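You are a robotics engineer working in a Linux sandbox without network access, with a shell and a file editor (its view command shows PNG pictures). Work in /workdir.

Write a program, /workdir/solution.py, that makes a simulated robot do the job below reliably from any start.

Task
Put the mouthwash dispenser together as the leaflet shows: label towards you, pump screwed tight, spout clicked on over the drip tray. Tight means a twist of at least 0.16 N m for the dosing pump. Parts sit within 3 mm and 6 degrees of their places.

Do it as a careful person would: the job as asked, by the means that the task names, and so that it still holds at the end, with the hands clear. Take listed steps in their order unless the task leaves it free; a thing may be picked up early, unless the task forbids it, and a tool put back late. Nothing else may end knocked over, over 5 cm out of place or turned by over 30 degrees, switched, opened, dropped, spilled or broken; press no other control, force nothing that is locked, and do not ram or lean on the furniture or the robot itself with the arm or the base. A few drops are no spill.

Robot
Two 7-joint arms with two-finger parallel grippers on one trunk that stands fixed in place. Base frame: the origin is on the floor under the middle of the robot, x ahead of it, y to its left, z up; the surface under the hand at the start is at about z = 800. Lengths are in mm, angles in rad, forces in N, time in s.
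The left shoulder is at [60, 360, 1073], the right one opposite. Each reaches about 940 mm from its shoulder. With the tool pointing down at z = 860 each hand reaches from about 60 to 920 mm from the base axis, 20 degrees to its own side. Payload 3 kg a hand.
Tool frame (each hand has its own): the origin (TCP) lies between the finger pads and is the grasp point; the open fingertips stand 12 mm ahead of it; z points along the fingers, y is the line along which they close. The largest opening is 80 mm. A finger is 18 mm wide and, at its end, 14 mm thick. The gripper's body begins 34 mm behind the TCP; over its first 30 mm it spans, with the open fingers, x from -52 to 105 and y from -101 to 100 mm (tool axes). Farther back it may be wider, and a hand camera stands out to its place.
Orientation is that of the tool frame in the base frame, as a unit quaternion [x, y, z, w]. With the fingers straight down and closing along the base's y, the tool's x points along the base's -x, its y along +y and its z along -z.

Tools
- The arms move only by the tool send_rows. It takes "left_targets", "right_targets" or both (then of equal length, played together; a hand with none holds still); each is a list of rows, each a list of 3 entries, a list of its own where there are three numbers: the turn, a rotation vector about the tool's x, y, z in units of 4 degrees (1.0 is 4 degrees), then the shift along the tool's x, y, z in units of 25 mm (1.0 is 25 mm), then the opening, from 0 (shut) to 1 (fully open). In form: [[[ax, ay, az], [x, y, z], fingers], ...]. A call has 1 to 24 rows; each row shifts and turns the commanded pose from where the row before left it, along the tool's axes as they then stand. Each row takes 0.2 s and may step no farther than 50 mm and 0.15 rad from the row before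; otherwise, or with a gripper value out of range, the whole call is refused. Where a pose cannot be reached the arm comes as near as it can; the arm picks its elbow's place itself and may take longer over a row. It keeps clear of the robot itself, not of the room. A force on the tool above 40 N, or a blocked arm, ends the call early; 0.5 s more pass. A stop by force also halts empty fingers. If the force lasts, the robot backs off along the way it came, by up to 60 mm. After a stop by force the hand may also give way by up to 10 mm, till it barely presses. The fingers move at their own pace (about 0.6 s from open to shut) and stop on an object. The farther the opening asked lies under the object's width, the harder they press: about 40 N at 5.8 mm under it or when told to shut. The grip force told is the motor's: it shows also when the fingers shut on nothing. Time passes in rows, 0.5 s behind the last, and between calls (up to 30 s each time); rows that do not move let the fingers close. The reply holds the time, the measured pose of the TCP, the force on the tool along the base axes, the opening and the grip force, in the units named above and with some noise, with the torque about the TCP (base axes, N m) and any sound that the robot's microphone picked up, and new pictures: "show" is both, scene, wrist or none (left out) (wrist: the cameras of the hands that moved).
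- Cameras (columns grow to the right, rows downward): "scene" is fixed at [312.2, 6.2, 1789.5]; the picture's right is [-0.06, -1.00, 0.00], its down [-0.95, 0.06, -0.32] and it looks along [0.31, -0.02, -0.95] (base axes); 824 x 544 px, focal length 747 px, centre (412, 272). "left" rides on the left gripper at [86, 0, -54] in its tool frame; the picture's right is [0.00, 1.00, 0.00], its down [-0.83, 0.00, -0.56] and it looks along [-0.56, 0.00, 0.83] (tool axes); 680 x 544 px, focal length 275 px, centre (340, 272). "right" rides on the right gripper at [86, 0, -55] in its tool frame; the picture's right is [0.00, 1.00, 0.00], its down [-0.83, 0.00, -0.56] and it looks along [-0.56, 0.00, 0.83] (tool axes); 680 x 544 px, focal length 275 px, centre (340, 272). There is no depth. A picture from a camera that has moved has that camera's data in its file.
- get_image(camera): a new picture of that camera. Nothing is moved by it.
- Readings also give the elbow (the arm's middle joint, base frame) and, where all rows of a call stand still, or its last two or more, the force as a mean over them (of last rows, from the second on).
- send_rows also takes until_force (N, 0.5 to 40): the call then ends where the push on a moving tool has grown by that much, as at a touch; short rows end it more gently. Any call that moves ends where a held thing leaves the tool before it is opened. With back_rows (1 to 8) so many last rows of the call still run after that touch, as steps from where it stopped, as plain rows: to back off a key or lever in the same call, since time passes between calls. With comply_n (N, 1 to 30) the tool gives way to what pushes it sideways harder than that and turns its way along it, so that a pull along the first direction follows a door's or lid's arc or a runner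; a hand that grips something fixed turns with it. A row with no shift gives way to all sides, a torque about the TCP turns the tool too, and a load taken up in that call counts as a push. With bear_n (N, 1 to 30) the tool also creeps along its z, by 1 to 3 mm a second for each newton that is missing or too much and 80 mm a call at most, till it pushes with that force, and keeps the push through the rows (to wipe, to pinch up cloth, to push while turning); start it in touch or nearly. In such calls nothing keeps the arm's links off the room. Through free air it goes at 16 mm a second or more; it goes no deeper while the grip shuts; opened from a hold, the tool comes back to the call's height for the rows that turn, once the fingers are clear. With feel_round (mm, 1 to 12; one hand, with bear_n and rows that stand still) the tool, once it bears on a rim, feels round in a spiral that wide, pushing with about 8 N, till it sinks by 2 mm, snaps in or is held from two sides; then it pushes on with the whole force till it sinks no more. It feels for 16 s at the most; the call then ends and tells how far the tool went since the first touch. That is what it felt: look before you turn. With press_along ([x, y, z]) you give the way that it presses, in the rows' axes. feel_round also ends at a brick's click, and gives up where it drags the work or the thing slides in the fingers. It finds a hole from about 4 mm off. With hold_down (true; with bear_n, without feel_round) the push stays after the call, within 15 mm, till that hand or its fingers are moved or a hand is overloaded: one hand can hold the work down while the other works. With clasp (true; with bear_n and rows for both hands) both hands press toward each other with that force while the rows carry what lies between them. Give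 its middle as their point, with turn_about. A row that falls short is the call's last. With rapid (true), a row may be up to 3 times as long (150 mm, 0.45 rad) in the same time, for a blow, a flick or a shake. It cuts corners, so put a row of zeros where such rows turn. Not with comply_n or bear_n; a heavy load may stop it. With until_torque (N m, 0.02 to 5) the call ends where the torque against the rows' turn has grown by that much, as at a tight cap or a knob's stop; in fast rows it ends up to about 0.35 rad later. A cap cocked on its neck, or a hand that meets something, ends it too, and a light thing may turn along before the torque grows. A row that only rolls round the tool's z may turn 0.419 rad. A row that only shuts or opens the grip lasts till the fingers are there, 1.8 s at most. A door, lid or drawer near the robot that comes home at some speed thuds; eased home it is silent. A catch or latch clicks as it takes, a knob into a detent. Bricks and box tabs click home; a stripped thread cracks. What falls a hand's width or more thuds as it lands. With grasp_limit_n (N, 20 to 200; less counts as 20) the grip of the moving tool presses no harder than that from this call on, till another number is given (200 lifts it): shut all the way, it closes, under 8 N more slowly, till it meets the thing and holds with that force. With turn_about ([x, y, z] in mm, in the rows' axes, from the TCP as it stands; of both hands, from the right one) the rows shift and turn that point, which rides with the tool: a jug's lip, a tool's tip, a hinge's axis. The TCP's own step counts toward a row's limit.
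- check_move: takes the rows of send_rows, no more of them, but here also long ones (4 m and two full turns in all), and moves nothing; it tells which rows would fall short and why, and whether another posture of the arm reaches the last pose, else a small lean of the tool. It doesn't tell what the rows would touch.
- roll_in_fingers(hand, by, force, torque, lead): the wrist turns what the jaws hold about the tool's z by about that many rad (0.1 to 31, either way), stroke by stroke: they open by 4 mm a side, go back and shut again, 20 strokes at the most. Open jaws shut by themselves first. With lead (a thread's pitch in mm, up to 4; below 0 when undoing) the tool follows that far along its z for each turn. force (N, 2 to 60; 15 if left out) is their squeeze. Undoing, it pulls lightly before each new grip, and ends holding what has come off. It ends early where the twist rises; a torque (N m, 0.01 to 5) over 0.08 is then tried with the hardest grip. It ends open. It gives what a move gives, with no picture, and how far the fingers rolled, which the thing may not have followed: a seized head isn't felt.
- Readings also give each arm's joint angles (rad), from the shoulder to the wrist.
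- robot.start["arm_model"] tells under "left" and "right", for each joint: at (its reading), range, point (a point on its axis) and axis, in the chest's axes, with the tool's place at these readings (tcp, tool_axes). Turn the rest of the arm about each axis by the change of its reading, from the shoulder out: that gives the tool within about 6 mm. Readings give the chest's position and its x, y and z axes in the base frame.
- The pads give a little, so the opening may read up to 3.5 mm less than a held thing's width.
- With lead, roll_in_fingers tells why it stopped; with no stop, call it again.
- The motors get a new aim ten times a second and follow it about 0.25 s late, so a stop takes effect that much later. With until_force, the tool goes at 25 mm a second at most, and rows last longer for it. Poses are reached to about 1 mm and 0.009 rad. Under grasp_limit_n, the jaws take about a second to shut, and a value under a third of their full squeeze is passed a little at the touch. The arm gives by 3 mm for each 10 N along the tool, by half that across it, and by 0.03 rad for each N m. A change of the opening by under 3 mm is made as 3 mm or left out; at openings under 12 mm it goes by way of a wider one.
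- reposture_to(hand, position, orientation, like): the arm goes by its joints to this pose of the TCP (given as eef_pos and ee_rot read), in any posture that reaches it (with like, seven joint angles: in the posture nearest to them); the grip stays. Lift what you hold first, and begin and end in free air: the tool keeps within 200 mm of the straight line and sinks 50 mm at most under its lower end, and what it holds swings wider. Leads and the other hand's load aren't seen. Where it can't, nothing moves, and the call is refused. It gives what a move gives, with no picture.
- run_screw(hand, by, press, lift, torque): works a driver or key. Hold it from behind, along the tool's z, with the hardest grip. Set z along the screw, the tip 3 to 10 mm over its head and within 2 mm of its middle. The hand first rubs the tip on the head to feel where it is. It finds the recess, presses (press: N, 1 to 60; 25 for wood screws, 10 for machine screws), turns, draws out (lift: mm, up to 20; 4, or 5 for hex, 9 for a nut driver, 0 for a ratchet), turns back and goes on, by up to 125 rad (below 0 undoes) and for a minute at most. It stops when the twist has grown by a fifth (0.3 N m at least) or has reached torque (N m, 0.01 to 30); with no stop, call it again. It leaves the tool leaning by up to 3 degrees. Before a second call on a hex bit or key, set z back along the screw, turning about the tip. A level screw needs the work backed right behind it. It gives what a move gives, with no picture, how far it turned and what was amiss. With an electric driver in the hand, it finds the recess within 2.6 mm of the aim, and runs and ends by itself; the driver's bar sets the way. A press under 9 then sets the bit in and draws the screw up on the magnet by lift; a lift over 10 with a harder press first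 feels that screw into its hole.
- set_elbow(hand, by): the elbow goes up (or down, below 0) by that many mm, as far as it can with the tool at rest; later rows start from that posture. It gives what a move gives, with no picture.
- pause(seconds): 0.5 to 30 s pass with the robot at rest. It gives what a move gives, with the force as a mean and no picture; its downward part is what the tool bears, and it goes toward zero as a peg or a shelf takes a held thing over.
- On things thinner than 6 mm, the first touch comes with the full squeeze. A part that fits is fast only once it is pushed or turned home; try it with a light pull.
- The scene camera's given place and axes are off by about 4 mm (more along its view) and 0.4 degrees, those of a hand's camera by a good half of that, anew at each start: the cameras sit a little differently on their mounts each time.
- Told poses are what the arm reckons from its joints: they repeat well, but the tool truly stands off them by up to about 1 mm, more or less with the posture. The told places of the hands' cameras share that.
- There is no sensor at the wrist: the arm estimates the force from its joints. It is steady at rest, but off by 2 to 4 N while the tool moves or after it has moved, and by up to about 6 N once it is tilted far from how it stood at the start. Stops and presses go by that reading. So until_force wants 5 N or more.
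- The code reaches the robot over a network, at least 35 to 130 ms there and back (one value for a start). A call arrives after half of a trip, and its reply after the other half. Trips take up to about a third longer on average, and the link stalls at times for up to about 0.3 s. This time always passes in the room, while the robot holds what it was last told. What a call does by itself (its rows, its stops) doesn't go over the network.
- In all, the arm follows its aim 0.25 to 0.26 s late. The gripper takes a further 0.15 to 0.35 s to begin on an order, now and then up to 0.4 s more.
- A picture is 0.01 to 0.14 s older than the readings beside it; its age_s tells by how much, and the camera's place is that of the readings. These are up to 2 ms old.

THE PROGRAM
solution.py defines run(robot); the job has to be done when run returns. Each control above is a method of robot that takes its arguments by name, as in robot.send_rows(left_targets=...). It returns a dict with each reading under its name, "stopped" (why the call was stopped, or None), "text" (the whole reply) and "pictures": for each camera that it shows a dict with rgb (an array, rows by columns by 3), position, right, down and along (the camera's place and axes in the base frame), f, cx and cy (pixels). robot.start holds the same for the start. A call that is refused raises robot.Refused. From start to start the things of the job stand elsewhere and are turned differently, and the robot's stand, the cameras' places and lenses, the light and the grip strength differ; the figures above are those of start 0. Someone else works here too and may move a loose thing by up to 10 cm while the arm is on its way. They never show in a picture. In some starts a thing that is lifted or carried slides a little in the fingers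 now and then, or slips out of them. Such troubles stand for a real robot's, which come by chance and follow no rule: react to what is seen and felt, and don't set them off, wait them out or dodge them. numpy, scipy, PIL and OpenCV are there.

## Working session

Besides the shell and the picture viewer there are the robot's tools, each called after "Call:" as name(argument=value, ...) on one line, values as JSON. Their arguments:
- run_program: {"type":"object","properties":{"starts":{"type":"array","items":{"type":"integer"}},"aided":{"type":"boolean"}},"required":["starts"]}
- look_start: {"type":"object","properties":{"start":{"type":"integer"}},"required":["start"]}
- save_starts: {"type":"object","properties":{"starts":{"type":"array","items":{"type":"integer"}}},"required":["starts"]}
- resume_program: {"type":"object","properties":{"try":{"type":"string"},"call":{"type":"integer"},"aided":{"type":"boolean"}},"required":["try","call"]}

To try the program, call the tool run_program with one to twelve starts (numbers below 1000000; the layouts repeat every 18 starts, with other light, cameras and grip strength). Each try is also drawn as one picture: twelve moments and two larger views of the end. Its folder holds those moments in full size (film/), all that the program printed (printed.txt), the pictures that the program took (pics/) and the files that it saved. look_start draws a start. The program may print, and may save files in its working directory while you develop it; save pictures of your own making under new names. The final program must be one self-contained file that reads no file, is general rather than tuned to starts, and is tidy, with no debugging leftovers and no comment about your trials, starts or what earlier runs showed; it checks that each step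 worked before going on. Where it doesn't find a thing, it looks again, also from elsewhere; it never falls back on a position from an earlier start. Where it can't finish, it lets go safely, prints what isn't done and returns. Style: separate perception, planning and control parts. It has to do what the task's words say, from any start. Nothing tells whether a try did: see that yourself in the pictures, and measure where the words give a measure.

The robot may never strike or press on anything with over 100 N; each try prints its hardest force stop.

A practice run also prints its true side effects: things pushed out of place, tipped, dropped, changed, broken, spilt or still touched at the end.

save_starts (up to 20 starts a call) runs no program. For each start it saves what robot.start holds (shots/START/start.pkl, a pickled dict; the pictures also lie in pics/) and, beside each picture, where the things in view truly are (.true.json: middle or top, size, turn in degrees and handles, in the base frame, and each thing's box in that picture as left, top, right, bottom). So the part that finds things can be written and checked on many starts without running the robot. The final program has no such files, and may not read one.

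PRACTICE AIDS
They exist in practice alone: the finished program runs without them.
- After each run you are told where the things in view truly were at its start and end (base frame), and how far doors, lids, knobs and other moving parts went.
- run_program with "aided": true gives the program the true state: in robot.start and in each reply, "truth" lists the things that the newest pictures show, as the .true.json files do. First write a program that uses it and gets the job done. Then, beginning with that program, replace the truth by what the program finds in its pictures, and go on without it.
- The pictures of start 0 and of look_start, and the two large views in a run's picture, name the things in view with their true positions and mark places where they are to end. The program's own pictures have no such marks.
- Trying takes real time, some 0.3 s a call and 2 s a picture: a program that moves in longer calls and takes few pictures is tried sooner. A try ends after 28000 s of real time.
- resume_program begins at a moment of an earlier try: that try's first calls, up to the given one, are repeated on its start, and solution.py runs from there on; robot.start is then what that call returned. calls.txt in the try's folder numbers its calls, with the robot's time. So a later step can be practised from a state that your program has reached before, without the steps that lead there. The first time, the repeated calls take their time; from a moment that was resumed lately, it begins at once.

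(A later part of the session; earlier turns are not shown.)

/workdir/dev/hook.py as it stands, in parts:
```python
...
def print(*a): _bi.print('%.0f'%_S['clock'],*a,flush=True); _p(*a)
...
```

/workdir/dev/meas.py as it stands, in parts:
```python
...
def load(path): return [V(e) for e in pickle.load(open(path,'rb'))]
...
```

```bash
cd /workdir; sed -n 1,420p src/g_task.py
```

```text
# ======================================================================================
# The job
# ======================================================================================

SCREW_TORQUE = 0.3        # N m; well over what counts as tight, and well under what turns the stand
CLICK_FORCE = 34.0        # N at the most
EMPTY = 0.8               # mm; jaws that read less hold nothing
CLICK_LEAN = 17 * DEG     # a hand that leans more can't see where the spout points, and takes it anew to click it on
SPOUT_WITHIN = 6 * DEG
TWISTED = 0.6             # rad; an arm twisted this much is put right at its home
MOST_STEPS, MOST_SECONDS, MOST_REPEATS = 200, 4500, 5

# Heights over its seat at which a part halts to be lined up; the first is clear of the seat's rim.
HALTS = {TRAY: (17,), GRATE: (16,), BOTTLE: (39,), PUMP: (110, 46), SPOUT: (20,)}

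# Looks at the work area by the left hand, mirrored for the right: target on the board, distance, yaw, lean.
SURVEY = [((0, 170), 270, 0, 10), ((0, 110), 270, 80, 20), ((-40, 20), 230, -20, -25), ((0, 150), 260, -85, 0)]


@dataclass
class Load:
    kind: Kind
    hand: Hand
    in_jaws: np.ndarray   # the thing's pose in the tool frame

    @property
    def pose(self):
        return self.hand.tool @ self.in_jaws

    @property
    def hold(self):
        grip = Grip(inverse(self.in_jaws), self.hand.width)
        return Hold(self.hand.arm, grip, grip.tool, grip.opening, 0)

    def tool_for(self, T):
        return T @ inverse(self.in_jaws)


class Job:
    def __init__(self, robot):
        self.hands = [Hand(robot, name) for name in ("left", "right")]
        self.arms = [hand.arm for hand in self.hands]
        self.scene = Scene()
        self.load = None
        self.surveyed = self.tight = self.clicked = self.inspected = False
        self.askew = 0.0      # of the spout, as the inspection finds it
        self.failed = []      # tool poses that didn't work out
        self.unfound = set()  # things that were searched for in vain

    @property
    def clock(self):
        return max(hand.reply["clock"] for hand in self.hands)

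    def hand_of(self, arm):
        return self.hands[self.arms.index(arm)]

    def holds_load(self, hand):
        return self.load is not None and self.load.hand is hand

    # ---- moving and looking ----

    def obstacles(self):
        """The known things, and while the tall bottle is missing, all the room where it may stand."""
        obstacles = self.scene.obstacles()
        if BOTTLE in self.scene.missing:
            obstacles += Boxes.spanning(((*-WORK_AREA, 0), (*WORK_AREA, 125))).at(self.scene.board)
        return obstacles

    def boxes(self, hand):
        return hand.boxes + self.load.kind.boxes.at(self.load.in_jaws) if self.holds_load(hand) else hand.boxes

    def travel(self, hand, goal, onward=()):
        """Takes a hand to a pose on a clear way, if it can get there and on to the further poses."""
        other = self.hands[hand is self.hands[0]]
        if goal is not hand.arm.home:
            if not self.holds_load(other):
                self.park(other)
            if not self.holds_load(hand) and hand.twist > 2 * TWISTED:
                self.park(hand)
        obstacles = self.obstacles() + self.boxes(other).at(other.tool)
        self.failed.append([*onward, goal][0])
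        for legs in routes(hand.arm, hand.tool, hand.reading("joint angles")[6], goal, self.boxes(hand), obstacles)[:3]:
            path = hand.path(legs) or [goal]
            if hand.reaches([*path, *onward]):
                hand.follow(path)
                self.failed.pop()
                return True
        return False

    def park(self, hand):
        if apart(hand.tool, hand.arm.home)[0] > 20 and not self.travel(hand, hand.arm.home):
            raise Setback(f"the {hand.name} hand has no clear way back")
        if hand.twist > TWISTED:
            hand.untwist()

    def look(self, hand):
        view, load = hand.look(), self.load
        if load:
            self.check_grip()
            in_jaws = self.scene.in_jaws(load.kind, load.in_jaws, view)
            if in_jaws is None:
                self.put_aside()
                raise Setback(f"the {load.kind.name} couldn't be made out in the jaws")
            load.in_jaws = in_jaws
            view.covers.append((load.kind.shape, view.tool @ in_jaws))
        self.scene.observe(view)
        return view

    def look_at(self, hands, target, distance, yaw, lean):
        """A view of the target from about this side, or None if no hand can get there."""
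        for away in (distance, distance + 50):
            options = [(cost + apart(hand.tool, T)[0] / 200, hand, T) for hand in hands for cost, T in
                       vantages(hand.arm, hand.lens.mount[:3, 3], target, away, yaw, lean, self.obstacles())]
            for _, hand, T in sorted(options, key=lambda option: option[0]):
                hand.jaws(FULL_OPENING)
                if self.travel(hand, T):
                    return self.look(hand)
        return None

    def look_round(self):
        views = []
        for hand in sorted(self.hands, key=lambda hand: -apart(hand.tool, hand.arm.home)[0]):
            for (x, y), distance, yaw, lean in SURVEY:
                target = carry(self.scene.board, (x, hand.arm.side * y, 20))
                views.append(self.look_at([hand], target, distance, hand.arm.side * yaw * DEG, lean * DEG))
        return [view for view in views if view]

    def look_closely(self, target):
        """Views of a spot from three sides."""
        views = [self.look_at(self.hands, target, 200, yaw * DEG, lean * DEG)
                 for yaw, lean in ((80, 5), (0, -15), (-80, 5))]
        return [view for view in views if view]

    def survey(self):
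        """Finds the board and the stand, and calibrates the cameras on them."""
        scene = self.scene
        if BOARD not in scene.poses and not scene.find_board([hand.view() for hand in self.hands]):
            for hand in self.hands:
                hand.move(shifted(hand.arm.home, (120, -hand.arm.side * 150, 60)), ROW_SHIFT)
            if not scene.find_board([hand.look() for hand in self.hands]):
                raise Setback("the work board is not in sight")
        views = self.look_round()
        self.locate(STAND)
        scene.calibrate(views)
        self.surveyed = True

    def locate(self, kind):
        """Makes sure that a thing's pose is known, looking again from other sides as need be."""
        scene, looked_at = self.scene, []
        for _ in range(4):
            if kind not in scene.missing or len(scene.missing[kind]) > 2 and scene.find(kind):
                return
            place = carry(scene.poses[kind], kind.shape.middle) if kind in scene.poses else None
            if place is None or any(np.linalg.norm(place - other) < 40 for other in looked_at):
                self.look_round()
            else:
                self.look_closely(place)
                looked_at.append(place)
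        if not scene.find(kind):
            self.unfound.add(kind)
            raise Setback(f"the {kind.name} is not in sight")

    def find_label(self):
        """Looks at the bottle's sides, the least seen first, till it is clear where the label is."""
        scene, start = self.scene, self.scene.poses[BOTTLE]
        for k in np.argsort(scene.faces[:, 1]):
            T = start @ upright((0, 0, 0), k * np.pi / 2)
            if scene.knows(BOTTLE) and not scene.knows_label() and T[2, 0] < 0.6:
                self.look_at(self.hands, carry(T, LABEL.mean(0)), 200, np.arctan2(T[1, 0], T[0, 0]), -25 * DEG)

    # ---- taking and carrying ----

    def misgiving(self, tool):
        """An extra cost for tool poses like those that didn't work out."""
        return sum(6 for other in self.failed if apart(tool, other)[0] < 12 and apart(tool, other)[1] < 9 * DEG)

    def plan(self, kind, holds):
        scene = self.scene
        options = transfers(kind, holds, scene.seats(kind), lambda rests: scene.spare_places(kind, rests),
                            self.arms, scene.obstacles(kind))
        return sorted(options, key=lambda option: option.cost + self.misgiving(
            option.taker.tool if option.taker else option.goal @ option.hold.grip.tool))

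    def holds_on(self, kind):
        T = self.scene.poses[kind]
        holds = holds_on(kind, T, self.arms, self.scene.obstacles(kind))
        for hold in holds:
            hold.cost += self.misgiving(T @ hold.tool)
        return sorted(holds, key=lambda hold: hold.cost)

    def take(self, kind):
        self.grasp(kind, list(dict.fromkeys(option.hold for option in self.plan(kind, self.holds_on(kind)))))
        self.lift()

    def grasp(self, kind, holds):
        """Shuts the jaws on a thing with the first of these holds that a hand can get to."""
        scene, planned_for = self.scene, self.scene.poses[kind]
        for hold in holds[:6]:
            hand, tool = self.hand_of(hold.arm), planned_for @ hold.tool
            hand.opening = hold.opening
            if self.travel(hand, drawn_back(tool, 70), [tool]):
                break
        else:
            scene.lose(kind)
            raise Setback(f"no hand can get at the {kind.name}")
        for back in (30, 0):
            self.look(hand)
            distance, angle = apart(scene.poses[kind] @ hold.tool, tool)
            if kind in scene.missing or distance > 8 or angle > 12 * DEG:
                raise Setback(f"the {kind.name} is not where it was")
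            if back:
                hand.move(drawn_back(scene.poses[kind] @ hold.tool, back))
        if not self.close_on(hand, scene.poses[kind] @ hold.tool, hold):
            self.failed.append(tool)
            scene.lose(kind)
            raise Setback(f"the jaws missed the {kind.name}")
        self.load = Load(kind, hand, inverse(hold.grip.tool))
        del scene.poses[kind]

    def close_on(self, hand, tool, hold):
        """Brings the open jaws to a pose and shuts them; if that fails, backs off again. Tells whether they hold."""
        hand.settle(drawn_back(tool, 30))
        hand.snapped = False
        if not hand.feel(tool, 5.0, TOUCH + 2) or apart(hand.tool, tool)[0] < 3:
            hand.jaws(0)
            if max(hold.grip.width - 4, EMPTY) < hand.width < hold.grip.width + 3:
                return True
        self.let_go(hand, hold.opening)
        return False

    def rise(self, least):
        """How far the load has to go up: this much, or more if it is in its seat."""
        sideways, upwards, _ = self.scene.off_seat(self.load.kind, self.load.pose)
        return max(least, HALTS[self.load.kind][0] - upwards if sideways < 8 else 0)

    def lift(self):
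        """Raises the load clear of where it lay, straight up or back along the fingers, whichever has more room."""
        load, start = self.load, self.load.hand.tool
        boxes, obstacles, height = self.boxes(load.hand), self.obstacles(), self.rise(18)
        ends = [shifted(start, Z * height), drawn_back(start, height / max(-start[2, 2], 0.5))]
        load.hand.move(max(ends, key=lambda end: boxes.at(sweep(start, end, shift=3)).gap(obstacles).sum()), 8.0)

    def check_grip(self):
        """Notices if the load has slipped, and whether the jaws have caught it again."""
        load, hand = self.load, self.load.hand
        if not hand.emptied and hand.width >= EMPTY:
            return
        hand.jaws(0)
        hand.send([hand.tool] * 3)
        if hand.width >= EMPTY:
            raise Setback(f"the {load.kind.name} slid in the jaws")
        self.give_up_load()
        hand.move(drawn_back(hand.tool, 40))
        raise Setback(f"the {load.kind.name} slipped out of the jaws")

    def is_caught(self):
        """Whether the load has met the thread or clicked on, so that lifting it would lift the bottle."""
        load = self.load
        return load.kind is PUMP and self.scene.sits(PUMP, load.pose) or load.kind is SPOUT and load.hand.snapped

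    def give_up_load(self):
        """Counts the load as missing, somewhere under where it was held."""
        load, self.load = self.load, None
        self.scene.put(load.kind, self.scene.dropped(load.kind, load.pose))
        self.scene.lose(load.kind)

    def let_go(self, hand, opening):
        hand.jaws(opening)
        hand.move(drawn_back(hand.tool, 60))

    def put_aside(self):
        """Lays the load down, on a free spot if there is a way to one, and lets go of it."""
        load, hand, scene = self.load, self.load.hand, self.scene
        if self.is_caught():
            self.release()
            return
        self.check_grip()
        hand.send(hand.path([(shifted(hand.tool, Z * self.rise(40)), None)], 10.0))
        rots = [load.pose[:3, :3], turn_between(hand.tool[:3, 2], -Z) @ load.pose[:3, :3]]
        places = [T for rot in rots for T in scene.spare_places(load.kind, [rot], [0])]
        for T, cost in zip(places, cost_table(hand.arm, places, [load.hold.grip], scene.obstacles())[:, 0]):
            if np.isfinite(cost) and self.travel(hand, shifted(load.tool_for(T), Z * 80)):
                break
        hand.feel(shifted(hand.tool, Z * (scene.floor(hand.tool[:3, 3]) + 10 - hand.tool[2, 3])), 5.0)
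        self.give_up_load()
        self.let_go(hand, hand.width + JAW_ROOM)

    def deliver(self):
        """Takes the load to its seat, or first to a spare place or the other hand if it needs another grip."""
        load, hand = self.load, self.load.hand
        self.check_grip()
        self.look(hand)
        options = self.plan(load.kind, [load.hold])
        for option in options[:6]:
            if option.taker:
                if self.present(option.taker):
                    return self.hand_over(option.taker)
                continue
            tool = load.tool_for(option.goal)
            height = HALTS[load.kind][0] if option.seating else 14
            if self.travel(hand, shifted(tool, Z * height), [tool, drawn_back(tool, 60)]):
                return (self.seat if option.seating else self.set_down)(option.goal)
        if options and hand.twist > TWISTED:
            self.park(hand)
        else:
            self.put_aside()
        raise Setback(f"the {load.kind.name} couldn't be brought to its seat with that grip")

    def present(self, taker):
        """Holds the load out where the other hand can take it; tells whether there was a way."""
        load = self.load
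        poses = meetings(load.hold, taker, carry(self.scene.board, MEETING_SPOTS), self.obstacles())
        return any(self.travel(load.hand, load.tool_for(T), [drawn_back(load.tool_for(T), 60)]) for T in poses[:4])

    def hand_over(self, taker):
        load, hand = self.load, self.hand_of(taker.arm)
        self.look(load.hand)
        tool, hand.opening = load.pose @ taker.tool, taker.opening
        if not (self.travel(hand, drawn_back(tool, 70), [tool]) and self.close_on(hand, tool, taker)):
            self.failed.append(taker.tool)
            raise Setback(f"the {hand.name} hand couldn't take the {load.kind.name} over")
        self.load = Load(load.kind, hand, inverse(taker.tool))
        self.let_go(load.hand, load.hand.width + JAW_ROOM)

    def release(self):
        """Opens the jaws, backs off, and looks how the thing lies."""
        load, scene = self.load, self.scene
        self.check_grip()
        scene.put(load.kind, load.pose)
        self.clicked |= load.kind is SPOUT and load.hand.snapped
        self.load = None
        self.let_go(load.hand, load.hand.width + JAW_ROOM)
        self.look(load.hand)

    def set_down(self, goal):
        load = self.load
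        self.look(load.hand)
        load.hand.move(shifted(load.tool_for(goal), Z * 12))
        load.hand.feel(shifted(load.tool_for(goal), -Z * 3))
        self.failed.append(load.tool_for(goal))
        self.release()

    # ---- putting together ----

    def line_up(self, goal, height):
        """Holds the load this high over where `goal()` says, looking till it is there."""
        hand = self.load.hand
        for _ in range(4):
            self.look(hand)
            tool = shifted(self.load.tool_for(goal()), Z * height)
            distance, angle = apart(hand.tool, tool)
            if distance > 25 or angle > 20 * DEG:
                raise Setback(f"the {self.load.kind.name} is no longer lined up")
            hand.settle(tool)
            if distance < 1.2 and angle < 1.5 * DEG:
                break

    def seat(self, planned):
        load, hand, scene, kind = self.load, self.load.hand, self.scene, self.load.kind

        def goal():
            if not scene.can_seat(kind):
                self.put_aside()
                raise Setback("the dispenser is not where it was")
            seat = min(scene.seats(kind), key=lambda seat: apart(seat, planned)[1])
            return seat if kind.symmetry else pose(seat[:3, 3], turn_between(load.pose[:3, 2], Z) @ load.pose[:3, :3])

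        def height_left():
            return scene.off_seat(kind, load.pose)[1]

        for height in HALTS[kind]:
            if height < HALTS[kind][0] and hand.feel(shifted(load.tool_for(goal()), Z * height), 5.0):
                break
            self.line_up(goal, height)
        else:
            hand.feel(shifted(load.tool_for(goal()), -Z * 2.5), 3.0)
        self.check_grip()
        if height_left() > min(SEATED_WITHIN[kind][1], 4):
            hand.feel_round(2 if kind is PUMP else 4)
            hand.feel(shifted(hand.tool, -Z * (height_left() + 2.5)), 3.0)
            self.check_grip()
        if height_left() > SEATED_WITHIN[kind][1] and not self.is_caught():
            hand.move(shifted(hand.tool, Z * (HALTS[kind][0] - height_left())), 8.0)
            raise Setback(f"the {kind.name} didn't go in")
        if kind is SPOUT and angle_between(hand.tool[:3, 2], -Z) > CLICK_LEAN:
            self.release()
        else:
            self.leave_seated()

    def leave_seated(self):
        """Lets go of the load in its seat. The spout is first turned true and clicked on; it can't be turned after."""
        load, hand = self.load, self.load.hand
        if load.kind is SPOUT and not hand.snapped:
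            self.look(hand)
            hand.move(load.tool_for(nudged(load.pose, (0, 0, 0, 0, 0, -self.scene.spout_askew(load.pose)))))
            hand.press(CLICK_FORCE)
        self.release()
        if not self.review(load.kind):
            raise Setback(f"the {load.kind.name} doesn't sit right")

    def review(self, kind):
        """Counts a part as seated if it is seen to be and needs nothing more; tells whether it is."""
        scene = self.scene
        if kind not in (*scene.seated, *scene.missing) and scene.can_seat(kind):
            sits, upwards = scene.sits(kind, scene.poses[kind]), scene.off_seat(kind, scene.poses[kind])[1]
            if kind is PUMP and (sits or self.tight):
                scene.accept(PUMP, THREAD_LENGTH if self.tight else -upwards)
            elif {BOTTLE: sits and scene.knows_label(), SPOUT: self.clicked}.get(kind, sits):
                scene.accept(kind)
        return kind in scene.seated

    def tighten(self):
        """Screws the pump down from above till the twist has risen, and checks that it has sunk."""
        scene = self.scene
        grips = [Grip(pointing_down((0, 0, 99), a * DEG), 37.5) for a in range(0, 360, 15)]
        planned_for = upright(scene.poses[PUMP][:3, 3])
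        options = [(cost + abs(arm.solve((planned_for @ grip.tool)[None])[0][0, 6] - arm.limits[6].mean())
                    + self.misgiving(planned_for @ grip.tool), arm, grip) for arm in self.arms
```

```bash
cd /workdir; sed -n 421,900p src/g_task.py
```

```text
                   for grip, cost in zip(grips, cost_table(arm, [planned_for], grips, scene.obstacles(PUMP))[0])
                   if np.isfinite(cost)]
        for _, arm, grip in sorted(options, key=lambda option: option[0])[:6]:
            hand, tool = self.hand_of(arm), planned_for @ grip.tool
            hand.opening = grip.opening
            if self.travel(hand, drawn_back(tool, 50), [tool]):
                break
        else:
            raise Setback("no hand can get at the pump's collar")
        self.look(hand)
        tool = upright(carry(scene.poses[PUMP], (0, 0, 96.5)) - Z * 96.5) @ grip.tool
        if PUMP in scene.missing or apart(tool, hand.tool)[0] > 58:
            raise Setback("the dispenser is not where it was")
        hand.settle(drawn_back(tool, 32))
        if hand.feel(tool, 5.0, TOUCH + 2):
            hand.move(drawn_back(tool, 50))
            scene.lose(PUMP)
            raise Setback("the fingers touched the pump on their way to its collar")
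        risen = hand.screw(2.6, SCREW_TORQUE) or hand.screw(1, SCREW_TORQUE)
        scene.put(PUMP, shifted(scene.poses[PUMP], Z * (hand.tool[2, 3] - tool[2, 3])))
        del scene.seated[PUMP]
        self.let_go(hand, grip.opening)
        self.look(hand)
        self.locate(PUMP)
        self.tight = risen and scene.off_seat(PUMP, scene.poses[PUMP])[1] < -0.55 * THREAD_LENGTH
        if not self.tight:
            raise Setback("the pump is not screwed down yet")

    def click(self):
        """Takes the spout where it sits loose on the pump, and clicks it on."""
        self.grasp(SPOUT, [hold for hold in self.holds_on(SPOUT) if hold.grip.seats(SPOUT)])
        self.leave_seated()

    def inspect(self):
        """Looks at the dispenser from three sides; a part that isn't seen in its seat no longer counts as seated."""
        scene = self.scene
        views = self.look_closely(carry(scene.poses[STAND], (0, 0, 80)))
        scene.confirm(views)
        self.inspected = len(scene.seated) == len(PARTS)
        if self.inspected and views:
            self.askew = scene.spout_askew(scene.swivelled(SPOUT, views))

    # ---- the whole ----

    def step(self):
        scene = self.scene
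        if self.load:
            return self.leave_seated() if self.is_caught() else self.deliver()
        if not self.surveyed:
            return self.survey()
        kind = next((kind for kind in PARTS if not self.review(kind)), None)
        for thing in (STAND, BOTTLE, TRAY, GRATE, PUMP, SPOUT):
            if thing in scene.missing and (thing in (STAND, BOTTLE, kind) or thing not in self.unfound):
                return self.locate(thing)
        if kind in (SPOUT, None) and not self.tight:
            return self.tighten()
        if kind is None:
            return self.inspect()
        if kind is BOTTLE and not scene.knows_label():
            self.find_label()
            if BOTTLE in scene.missing or self.review(BOTTLE):
                return None
        if kind is SPOUT and scene.sits(SPOUT, scene.poses[SPOUT]):
            return self.click()
        return self.take(kind)

    def start_afresh(self):
        """For a setback that keeps coming: lays the load down and checks what has been put together."""
        if self.load:
            self.put_aside()
        if self.scene.seated and self.scene.knows(STAND):
            self.inspect()

    def attempt(self, action, *arguments):
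        """Does something; tells the setback that it met, or None."""
        try:
            action(*arguments)
        except Setback as setback:
            print(f"Setback: {setback}.")
            return str(setback)
        return None

    def work(self):
        """Goes on till the job is done or seems hopeless."""
        setbacks, start = collections.Counter(), self.clock
        for _ in range(MOST_STEPS):
            setback = self.attempt(self.step)
            repeats = 0
            if setback:
                setbacks[setback, len(self.scene.seated)] += 1
                repeats = setbacks[setback, len(self.scene.seated)]
            if self.inspected or repeats >= MOST_REPEATS or self.clock - start > MOST_SECONDS:
                break
            if repeats in (2, 4):
                self.attempt(self.start_afresh)
        for _ in range(3):
            if self.load:
                self.attempt(self.put_aside)
        if BOARD in self.scene.poses:
            for hand in sorted(self.hands, key=lambda hand: -hand.tool[2, 3]):
                self.attempt(self.park, hand)

    def undone(self):
        checks = {f"the {kind.name} is not in its place": kind in self.scene.seated for kind in PARTS}
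        checks["the pump is not tight"] = self.tight
        checks["the spout is not clicked on"] = self.clicked
        checks[f"the spout points {abs(self.askew) / DEG:.0f} degrees off"] = abs(self.askew) < SPOUT_WITHIN
        return [fault for fault, passed in checks.items() if not passed]


def run(robot):
    job = Job(robot)
    job.work()
    undone = job.undone()
    print("Not done: " + "; ".join(undone) + "." if undone else "The dispenser is put together.")
```

```bash
cd /workdir; ls runs/028_start116/pics | grep png | tr '\n' ' '; echo; cat dev/build.sh; cat dev/d.py; ls dev; head -5 runs/028_start116/calls.txt; tail -3 runs/028_start116/calls.txt
```

```text
000_left.png 000_right.png 000_scene.png 007_right.png 012_right.png 017_right.png 021_right.png 029_left.png 034_left.png 039_left.png 043_left.png 050_left.png 054_left.png 059_left.png 064_left.png 066_left.png 075_left.png 079_left.png 087_left.png 090_left.png 093_left.png 101_left.png 106_left.png 114_left.png 118_left.png 120_left.png 128_left.png 138_left.png 142_left.png 147_left.png 152_left.png 155_left.png 157_left.png 165_left.png 169_left.png 180_right.png 188_right.png 192_right.png 194_right.png 202_right.png 206_right.png 208_right.png 224_right.png 228_right.png 232_right.png 236_right.png 238_right.png 245_right.png 249_right.png 254_right.png 261_right.png 265_right.png 274_right.png 279_left.png 281_left.png 289_left.png 293_left.png 297_left.png 301_left.png 311_left.png 323_left.png 327_left.png 332_left.png 336_left.png 
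#!/bin/bash
cd /workdir; if [ "$1" = final ]; then cat src/*.py > solution.py; else cat src/*.py dev/hook.py | sed "s/__DROP__/'$1'/" > solution.py; fi; time python -c "import solution" && python -m pyflakes solution.py 2>/dev/null | head
import sys,cv2,numpy as np,glob
run=sorted(glob.glob('/workdir/runs/*'+sys.argv[1]))[-1]; cols=int(sys.argv[2]); sc=float(sys.argv[3])
ims=[cv2.resize(cv2.imread(f'{run}/dbg{int(n):03d}.jpg')[:470],None,fx=sc,fy=sc,interpolation=cv2.INTER_AREA if sc<1 else cv2.INTER_CUBIC) for n in sys.argv[4:]]
while len(ims)%cols: ims.append(np.zeros_like(ims[0]))
cv2.imwrite('/workdir/v/a.png',np.vstack([np.hstack(ims[i:i+cols]) for i in range(0,len(ims),cols)]))
base0.py
build.sh
camoff.py
cases.pkl
col.pkl
colours.py
d.py
e1.py
e10.py
e11.py
e2.py
e3.py
e4.py
e5.py
e6.py
e7.py
e8.py
e9.py
ed.py
found.pkl
hook.py
layouts.pkl
layouts.py
lib.py
m_hand.py
m_parts.py
m_parts2.py
m_parts3.py
m_stand.py
meas.py
mkcases.py
mont.py
show.py
t_b.py
t_bm.py
t_cal.py
t_cases.py
t_col.py
t_conf.py
t_f.py
t_find.py
t_flip.py
t_flip2.py
t_gut.py
t_map.py
t_mc.py
t_odd.py
t_pad.py
t_pad2.py
t_plan.py
t_s.py
t_show.py
t_stand.py
t_sw.py
t_tray.py
t_twin.py
t_why.py
t_why2.py
t_yaw.py
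x_cal5.pkl
x_cal5b.pkl
x_cal5c.pkl
x_stand.pkl
1 1.3 s send_rows
2 1.4 s check_move
3 3.6 s send_rows
4 3.8 s check_move
5 6.1 s send_rows
296 602.2 s send_rows
297 605.3 s check_move
298 609.5 s send_rows
```

```bash
cd /workdir; cat > /tmp/m.py <<'E'
import cv2,numpy as np,sys,json
run=sys.argv[1]; cols=int(sys.argv[2]); sc=float(sys.argv[3])
ims=[]
for n in sys.argv[4:]:
    im=cv2.imread(f'{run}/pics/{n}.png'); im=cv2.resize(im,None,fx=sc,fy=sc,interpolation=cv2.INTER_AREA)
    cv2.putText(im,n,(5,20),0,0.6,(0,0,255),2); ims.append(im)
    j=json.load(open(f'{run}/pics/{n}.json')); print(n,{k:(np.round(v,2).tolist() if k in('position','along') else v) for k,v in j.items() if k in('position','along','clock','time')})
while len(ims)%cols: ims.append(np.zeros_like(ims[0]))
cv2.imwrite('/workdir/v/a.png',np.vstack([np.hstack(ims[i:i+cols]) for i in range(0,len(ims),cols)]))
E
python /tmp/m.py runs/028_start116 3 0.75 180_right 188_right 192_right 194_right 202_right 206_right 208_right 224_right 228_right
```

```text
180_right {'position': [633.1, 7.8, 1026.7], 'along': [-0.06, 0.03, -1.0]}
188_right {'position': [701.0, -59.8, 999.2], 'along': [0.0, 0.57, -0.82]}
192_right {'position': [701.1, -61.6, 999.2], 'along': [0.01, 0.57, -0.82]}
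194_right {'position': [701.9, -63.3, 1002.0], 'along': [0.0, 0.58, -0.81]}
202_right {'position': [702.0, -63.3, 1020.8], 'along': [0.0, 0.57, -0.82]}
206_right {'position': [610.6, -200.0, 982.2], 'along': [0.03, 0.11, -0.99]}
208_right {'position': [616.5, -174.2, 953.9], 'along': [0.03, 0.1, -0.99]}
224_right {'position': [609.5, -233.3, 1014.1], 'along': [0.1, 0.55, -0.83]}
228_right {'position': [519.2, -166.0, 998.9], 'along': [0.69, 0.0, -0.72]}
```

View /workdir/v/a.png

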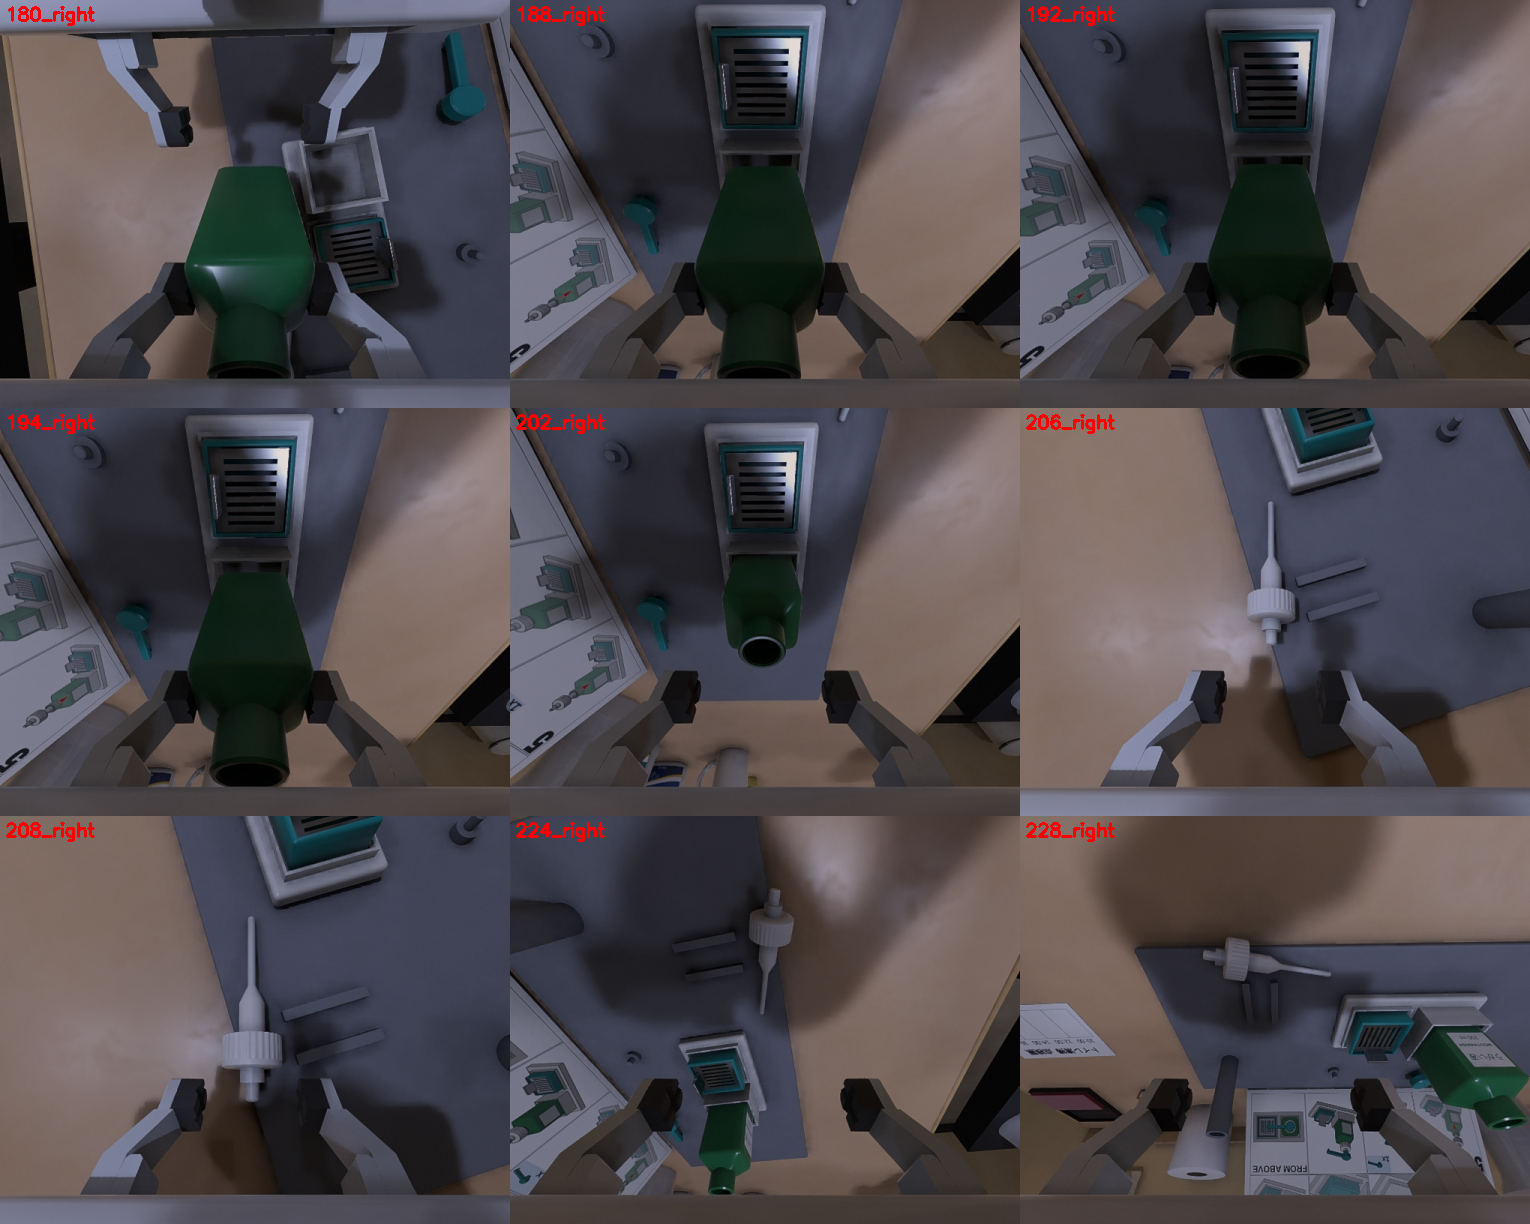

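```bash
cd /workdir; cp solution.py /tmp/solution_final_028.py; cat > solution.py <<'E'
def run(robot):
    s = robot.start
    for k in ("text",):
        print(s[k])
E
cat runs/028_start116/pics/208_right.json | head -30; cat src/b_things.py
```

```text
{"position": [616.5, -174.2, 953.9], "right": [0.9593, -0.2822, 0.0006], "down": [-0.2806, -0.954, -0.1051], "along": [0.0302, 0.1005, -0.9945], "f": 275.2, "cx": 340.0, "cy": 272.0, "age_s": 0.041}

# ======================================================================================
# The things of the job, each in its own frame with z up as it stands in the dispenser
# ======================================================================================

@dataclass(eq=False)
class Kind:
    name: str
    shape: Shape
    boxes: Boxes
    colour: str = "pale"                                  # teal, green, slate or pale
    rests: list = field(default_factory=lambda: [np.eye(3)])  # how it can lie, the usual way first
    symmetry: int = 1                                     # like positions about z; 0 if it is round
    lookalikes: list = field(default_factory=list)        # own poses that a fit may be taken in by
    overturned: np.ndarray = None                         # an own pose that looks much the same the other way up,
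    telltale: tuple = ()                                  # and a box round the edges that tell the two apart
    slots: list = field(default_factory=list)             # openings that show from above


def socket(centre_y, inner, top):
    return tower([(inner + 4.1, 14, 0), (inner + 4.1, top, 0), (inner + 2, top, 0),
                  (inner, top - 2, 0), (inner, 14.01, 0)], (0, centre_y))


def walls(inner, outer, low, high, centre_y=0):
    spans = [((-outer, inner, low), (outer, outer, high)), ((-outer, -outer, low), (outer, -inner, high)),
             ((inner, -outer, low), (outer, outer, high)), ((-outer, -outer, low), (-inner, outer, high))]
    return Boxes.spanning(*spans).at(pose((0, centre_y, 0)))


def tipped(axis, degrees):
    return turn(axis * degrees * DEG)


BOARD_HALF, BOARD_TOP = np.array([135, 290]), 9
RAILS = [((-100, y - 3.8, BOARD_TOP), (-40, y + 3.8, 16)) for y in (-185, -155)]
HOLDER_AT, PEG_AT = (48.5, -229), (80, -60.5)
HOLDER = Shape([lathe([(13, BOARD_TOP), (13, 115), (9.3, 115), (9.3, 20)], HOLDER_AT, 12)], pitch=4)
BOARD = Kind(
    "board",
    Shape([pillow(*BOARD_HALF, 0, BOARD_TOP, 1.5), *(block(*rail) for rail in RAILS),
           lathe([(13, BOARD_TOP), (13, 115), (9.3, 115), (9.3, 20)], HOLDER_AT),
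           lathe([(7.8, BOARD_TOP), (7.8, 14), (3.6, 14), (3.6, 23)], PEG_AT, 12)], pitch=6),
    Boxes.spanning(((-135, -290, 0), (135, 290, BOARD_TOP)), *RAILS)
    + Boxes.cylinder(14, 0, 115, HOLDER_AT) + Boxes.cylinder(8, 0, 23, PEG_AT), colour="slate")

# Round the board: the table, the leaflet on its easel, the wall, and the zones where other things are kept.
EASEL = pose((146, 0, 0), tipped(Y, 35))
LEAFLET = Shape([carry(EASEL, block((0, -212, 0), (2, 212, 330)))], pitch=50)
SURROUNDINGS = (
    Boxes.spanning(((-500, -900, -50), (400, 900, 0)), ((335, -900, 0), (400, 900, 900)),
                   ((140, 245, 0), (400, 420, 150)), ((-5, 420, 0), (160, 900, 100)),
                   ((160, 420, 0), (400, 900, 275)), ((210, -375, 0), (400, -245, 118)),
                   ((135, -900, 0), (400, -380, 72)))
    + Boxes.spanning(((0, -212, 0), (200, 212, 330))).at(EASEL))

STAND = Kind(
    "stand",
    Shape([pillow(42, 78, 0, 14, 3.5), socket(36, 26.7, 42), socket(-36, 28.7, 20)], pitch=4),
    Boxes.spanning(((-42, -78, 0), (42, 78, 14))) + walls(26.7, 30.8, 14, 42, 36) + walls(28.7, 32.8, 14, 20, -36))

POSTS = [(np.minimum(a, b), np.maximum(a, b)) for a, b in
         (((24.8 * x, 24.8 * y, 4), (18.2 * x, 18.2 * y, 15)) for x in (1, -1) for y in (1, -1))]
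TRAY = Kind(
    "tray",
    Shape([tower([(26.9, 0, 0.1), (27.9, 1, 1), (27.9, 21, 1), (27.6, 21.7, 0.7), (26.9, 22, 0.1),
                  (25.3, 22, 0.01), (24.8, 21.5, 0.01), (24.8, 4, 0.01)], steps=2),
           *(block(*post) for post in POSTS)]),
    Boxes.spanning(((-28, -28, 0), (28, 28, 4)), *POSTS) + walls(24.8, 28, 0, 22),
    colour="teal", symmetry=4, rests=[np.eye(3), tipped(Y, 180), tipped(Y, 90)],
    overturned=pose((0, 0, 22), tipped(X, 180)), telltale=((-25, -25, 0), (25, 25, 22)))

SLOTS = [np.array([(-17.8, y - 1.1, 2.8), (15.8, y - 1.1, 2.8), (15.8, y + 1.1, 2.8), (-17.8, y + 1.1, 2.8)])
         for y in range(-18, 19, 6)]
PLATE, TAB = ((-24.4, -24.4, 0), (24.4, 24.4, 2.8)), ((19.6, -12, 2.8), (22.2, 12, 22))
GRATE = Kind(
    "grate",
    Shape([block(*PLATE), block(*TAB)], [(slot[k - 1] - depth * Z, slot[k] - depth * Z, face) for slot in SLOTS
                                         for k in range(4) for depth, face in ((0, Z), (2.8, -Z))]),
    Boxes.spanning(PLATE, TAB),
    rests=[np.eye(3), tipped(Y, 156.5), tipped(Y, 96.5)], slots=SLOTS,
    lookalikes=[*(pose(shift) for shift in (6 * Y, -6 * Y, 2.5 * X, -2.5 * X)), upright((-2, 0, 0), np.pi)],
    overturned=pose((0, 0, 2.8), tipped(X, 180)), telltale=((0, -13, 3), (25, 13, 23)))

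LABEL = np.array([(-26, y, z) for y in np.linspace(-13, 13, 5) for z in np.linspace(48, 72, 5)])
BOTTLE = Kind(
    "bottle",
    Shape([tower([(22.6, 0, 4.5), (25.6, 3, 7.5), (25.6, 83.7, 7.5), (24.5, 87.2, 10.6), (12.1, 97.5, 10.2)], steps=4),
           lathe([(13.8, 92), (13.8, 112.4), (12.8, 113.4), (10, 113.4), (10, 97.6)])], pitch=3),
    Boxes.spanning(((-26, -26, 0), (26, 26, 88)), ((-19, -19, 88), (19, 19, 94))) + Boxes.cylinder(13.8, 94, 113),
    colour="green", symmetry=4, rests=[np.eye(3), tipped(Y, 90)])

PUMP = Kind(
    "pump",
    Shape([lathe([(2.6, 0), (2.6, 53.5), (8.1, 65.5), (8.1, 102), (15.2, 102), (15.2, 88), (17.7, 88),
                  (17.7, 105), (7, 105), (7, 114), (4, 114), (4, 124)], facets=20)]),
    Boxes.spanning(((-2.6, -2.6, 0), (2.6, 2.6, 54)), ((-7, -7, 54), (7, 7, 114)), ((-4, -4, 114), (4, 4, 124)))
    + Boxes.cylinder(17.5, 88, 105),
    symmetry=0, rests=[tipped(Y, 80.3), tipped(Y, 87), tipped(Y, 74)])

BORE = lathe([(4.3, 0)], facets=12)[0]
SPOUT = Kind(
    "spout",
    Shape([lathe([(8, 0), (8, 11), (15, 11), (15, 20.5), (13.5, 22)]), pillow(30, 5.1, 14, 20, 1.2, (40, 0)),
           lathe([(2.6, 7), (2.6, 14.1)], (65, 0), 8)], [(BORE[k - 1], BORE[k], -Z) for k in range(len(BORE))]),
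    Boxes.spanning(((-7, -7, 0), (7, 7, 11)), ((12, -5, 14), (70, 5, 20)), ((62, -3, 7), (68, 3, 14)))
    + Boxes.cylinder(15, 11, 22),
    colour="teal",
    rests=[tipped(Y, 7), tipped(Y, 181), *(tipped(Y, 8) @ tipped(X, roll) for roll in (58, -58, 90, -90))],
    lookalikes=[nudged(np.eye(4), (0, 0, 0, *(axis * 8 * DEG)), (0, 0, 17)) for axis in (X, -X, Y, -Y)])

PARTS = [TRAY, GRATE, BOTTLE, PUMP, SPOUT]

# Each part's seat: what it sits on, and its place in the frame of that.
SEATS = {TRAY: (STAND, (0, -36, 14)), GRATE: (TRAY, (0, 0, 15)), BOTTLE: (STAND, (0, 36, 14)),
         PUMP: (BOTTLE, (0, 0, 11)), SPOUT: (PUMP, (0, 0, 114))}
THREAD_PITCH, THREAD_LENGTH = 3.0, 6.0

# The hand, in the tool frame. A finger is given as it stands when the hand is shut.
FULL_OPENING = 80.0
FINGER = Shape([np.array([ring(half, (outer - inner) / 2, z, centre=(0, (outer + inner) / 2)) for half, inner, outer, z
                          in ((12, 6, 29, -36), (10.5, 4, 17, -10), (10, -0.8, 16, -8), (10, -0.8, 15, 13))])])
PAD_OUTLINE = np.array([[(9.45, 2.5, 8.95), (9.45, 9, 8.95)], [(9.45, 9, 8.95), (9.45, 9, -5.85)],
                        [(9.45, 8, -5.85), (-7.6, 8, -5.85)], [(-7.6, 8, -5.85), (-7.6, 1, -5.85)]])
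PALM = Shape([block((-19, -104, -100), (19, 104, -33))], pitch=50)
FINGER_BOXES = Boxes.spanning(((-9, 0, -9), (9, 14.5, 12)), ((-10, 4, -20), (10, 21, -9)),
                              ((-11, 8, -34), (11, 27, -20)))
HAND_BOXES = Boxes.spanning(((-23, -103, -64), (23, 102, -34)), ((-32, -105, -150), (32, 102, -64)),
                            ((-52, -17, -84), (-23, 17, -44)), ((74, -17, -82), (108, 17, -44)),
                            ((23, -8, -108), (80, 8, -66)), ((-46, -46, -260), (46, 46, -100)))


def finger_poses(opening):
    return [upright((0, opening / 2, 0)), upright((0, -opening / 2, 0), np.pi)]


def pads(opening):
    """The edges of the two dark finger pads that a hand's camera sees."""
    return Shape([], [(*(line + Y * opening / 2) * (1, side, 1), X) for line in PAD_OUTLINE for side in (1, -1)], 0.7)


def finger_boxes(opening):
    one, other = finger_poses(opening)
    return FINGER_BOXES.at(one) + FINGER_BOXES.at(other)


def attitudes(kind, step):
    """Every way a thing can be tipped, one step apart, but for those that look the same."""
    span, rots = 2 * np.pi / kind.symmetry if kind.symmetry else 0, []
    for slope in np.arange(0, np.pi, step):
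        count = max(1, round(span * np.sin(slope) / step))
        rots += [turn(Y * slope) @ turn(Z * span * k / count) for k in range(count)]
    return rots


def resting(kind, rot, place, floor):
    """The pose of a thing so turned, with its middle over the place and its lowest point on the floor."""
    position = np.r_[place[:2], 0] - rot @ kind.shape.middle
    position[2] = floor - (kind.shape.corners @ rot[2]).min()
    return pose(position, rot)
```

Call:
resume_program(try="028_start116", call=182)

```text
start 116: the program ran to its end; ended at 351 s after 0 calls; force stops 0; side effects: gd pump is still touched; picture: runs/029_start116/film.png
truly, at the start (base frame, mm): drip tray middle [647.0, 129.0, 820.0], turned -122.0 degrees; drip grate middle [698.0, -142.0, 825.0], turned 15.0 degrees; square mouthwash bottle middle [752.0, 120.0, 865.0], turned -72.0 degrees; dosing pump middle [623.0, -148.0, 822.0], turned 74.0 degrees; pump spout middle [829.0, 96.0, 818.0], turned 81.0 degrees; dispenser stand middle [700.0, -10.0, 830.0], turned -90.0 degrees; cleaning check card middle [730.0, -490.0, 800.0], turned -88.0 degrees; grey work board middle [740.0, -10.0, 857.0], turned -90.0 degrees; check stamp middle [900.0, -410.0, 834.0], turned -90.0 degrees
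truly, at the end (base frame, mm): drip tray middle [700.0, -46.0, 834.0], turned 180.0 degrees; drip grate middle [700.0, -45.0, 849.0], turned -90.0 degrees; square mouthwash bottle middle [701.0, 25.0, 879.0], turned -90.0 degrees; dosing pump middle [623.0, -148.0, 823.0], turned 70.0 degrees; pump spout middle [829.0, 96.0, 818.0], turned 81.0 degrees; dispenser stand middle [700.0, -10.0, 830.0], turned -90.0 degrees; grey work board middle [740.0, -10.0, 857.0], turned -90.0 degrees; cleaning check card middle [730.0, -490.0, 800.0], turned -88.0 degrees; check stamp middle [900.0, -410.0, 834.0], turned -90.0 degrees; dispenser leaflet middle [983.0, -10.0, 933.0], turned -90.0 degrees; new toilet roll middle [1010.0, -320.0, 857.0], turned 0.0 degrees
truly, parts that move: glass cleaner spray trigger turns from 0 (shut) to 20 (open) degrees: -0 at the start, -0 to -0 on the way, -0 at the end
clock: 351.3
left_eef_pos: [390.0, 396.1, 1099.3]
left_ee_rot: [0.258, 0.966, -0.002, -0.001]
left_ft_force: [-1.4, -0.6, -0.4]
left_mean force: [-1.41, -0.66, -0.4]
left_moment: [0.14, -0.14, -0.09]
left_gripper_width: 61.6
left_grip_force: 0.1
left_joint angles: [-0.103, -0.712, -0.007, 2.646, 0.0, 1.21, -0.632]
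left_elbow: [-83.1, 346.1, 1366.1]
right_eef_pos: [611.9, -184.1, 833.8]
right_ee_rot: [0.751, 0.567, 0.27, -0.204]
right_ft_force: [1.2, 0.2, 0.0]
right_mean force: [1.33, 0.25, -0.11]
right_moment: [-0.09, 0.17, 0.14]
right_gripper_width: 34.1
right_grip_force: 38.4
right_joint angles: [-0.361, 0.541, 0.623, 2.199, 1.065, 0.363, 1.007]
right_elbow: [283.0, -392.9, 1310.0]
right joints allow a turn about the tool's z of: [1.047, -6.283]
chest position: [-0.2, -0.1, 1073.1]
chest axes: [[1.0, 0.0, 0.0], [0.0, 1.0, 0.0], [0.0, 0.0, 1.0]]
```

Call:
resume_program(try="028_start116", call=183)

```text
start 116: the program ran to its end; ended at 353 s after 0 calls; force stops 0; side effects: gd pump is still touched; picture: runs/030_start116/film.png
truly, at the start (base frame, mm): drip tray middle [647.0, 129.0, 820.0], turned -122.0 degrees; drip grate middle [698.0, -142.0, 825.0], turned 15.0 degrees; square mouthwash bottle middle [752.0, 120.0, 865.0], turned -72.0 degrees; dosing pump middle [623.0, -148.0, 822.0], turned 74.0 degrees; pump spout middle [829.0, 96.0, 818.0], turned 81.0 degrees; dispenser stand middle [700.0, -10.0, 830.0], turned -90.0 degrees; cleaning check card middle [730.0, -490.0, 800.0], turned -88.0 degrees; grey work board middle [740.0, -10.0, 857.0], turned -90.0 degrees; check stamp middle [900.0, -410.0, 834.0], turned -90.0 degrees
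truly, at the end (base frame, mm): drip tray middle [700.0, -46.0, 834.0], turned 180.0 degrees; drip grate middle [700.0, -45.0, 849.0], turned -90.0 degrees; square mouthwash bottle middle [701.0, 25.0, 879.0], turned -90.0 degrees; dosing pump middle [619.0, -163.0, 841.0], turned 70.0 degrees; pump spout middle [829.0, 96.0, 818.0], turned 81.0 degrees; dispenser stand middle [700.0, -10.0, 830.0], turned -90.0 degrees; grey work board middle [740.0, -10.0, 857.0], turned -90.0 degrees; cleaning check card middle [730.0, -490.0, 800.0], turned -88.0 degrees; check stamp middle [900.0, -410.0, 834.0], turned -90.0 degrees; dispenser leaflet middle [983.0, -10.0, 933.0], turned -90.0 degrees; new toilet roll middle [1010.0, -320.0, 857.0], turned 0.0 degrees
clock: 352.7
left_eef_pos: [390.0, 396.1, 1099.3]
left_ee_rot: [0.258, 0.966, -0.002, -0.001]
left_ft_force: [-1.5, -0.7, -0.4]
left_moment: [0.16, -0.15, -0.1]
left_gripper_width: 61.6
left_grip_force: 0.1
left_joint angles: [-0.103, -0.712, -0.007, 2.646, 0.0, 1.21, -0.632]
left_elbow: [-83.2, 346.2, 1366.1]
right_eef_pos: [607.4, -198.8, 852.0]
right_ee_rot: [0.751, 0.567, 0.27, -0.204]
right_ft_force: [1.7, 0.8, -1.5]
right_moment: [0.07, 0.13, 0.1]
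right_gripper_width: 34.1
right_grip_force: 38.7
right_joint angles: [-0.389, 0.469, 0.62, 2.236, 1.056, 0.414, 1.021]
right_elbow: [266.1, -393.0, 1324.1]
right joints allow a turn about the tool's z of: [1.047, -6.283]
chest position: [-0.2, -0.1, 1073.1]
chest axes: [[1.0, 0.0, 0.0], [0.0, 1.0, 0.0], [0.0, 0.0, 1.0]]
```

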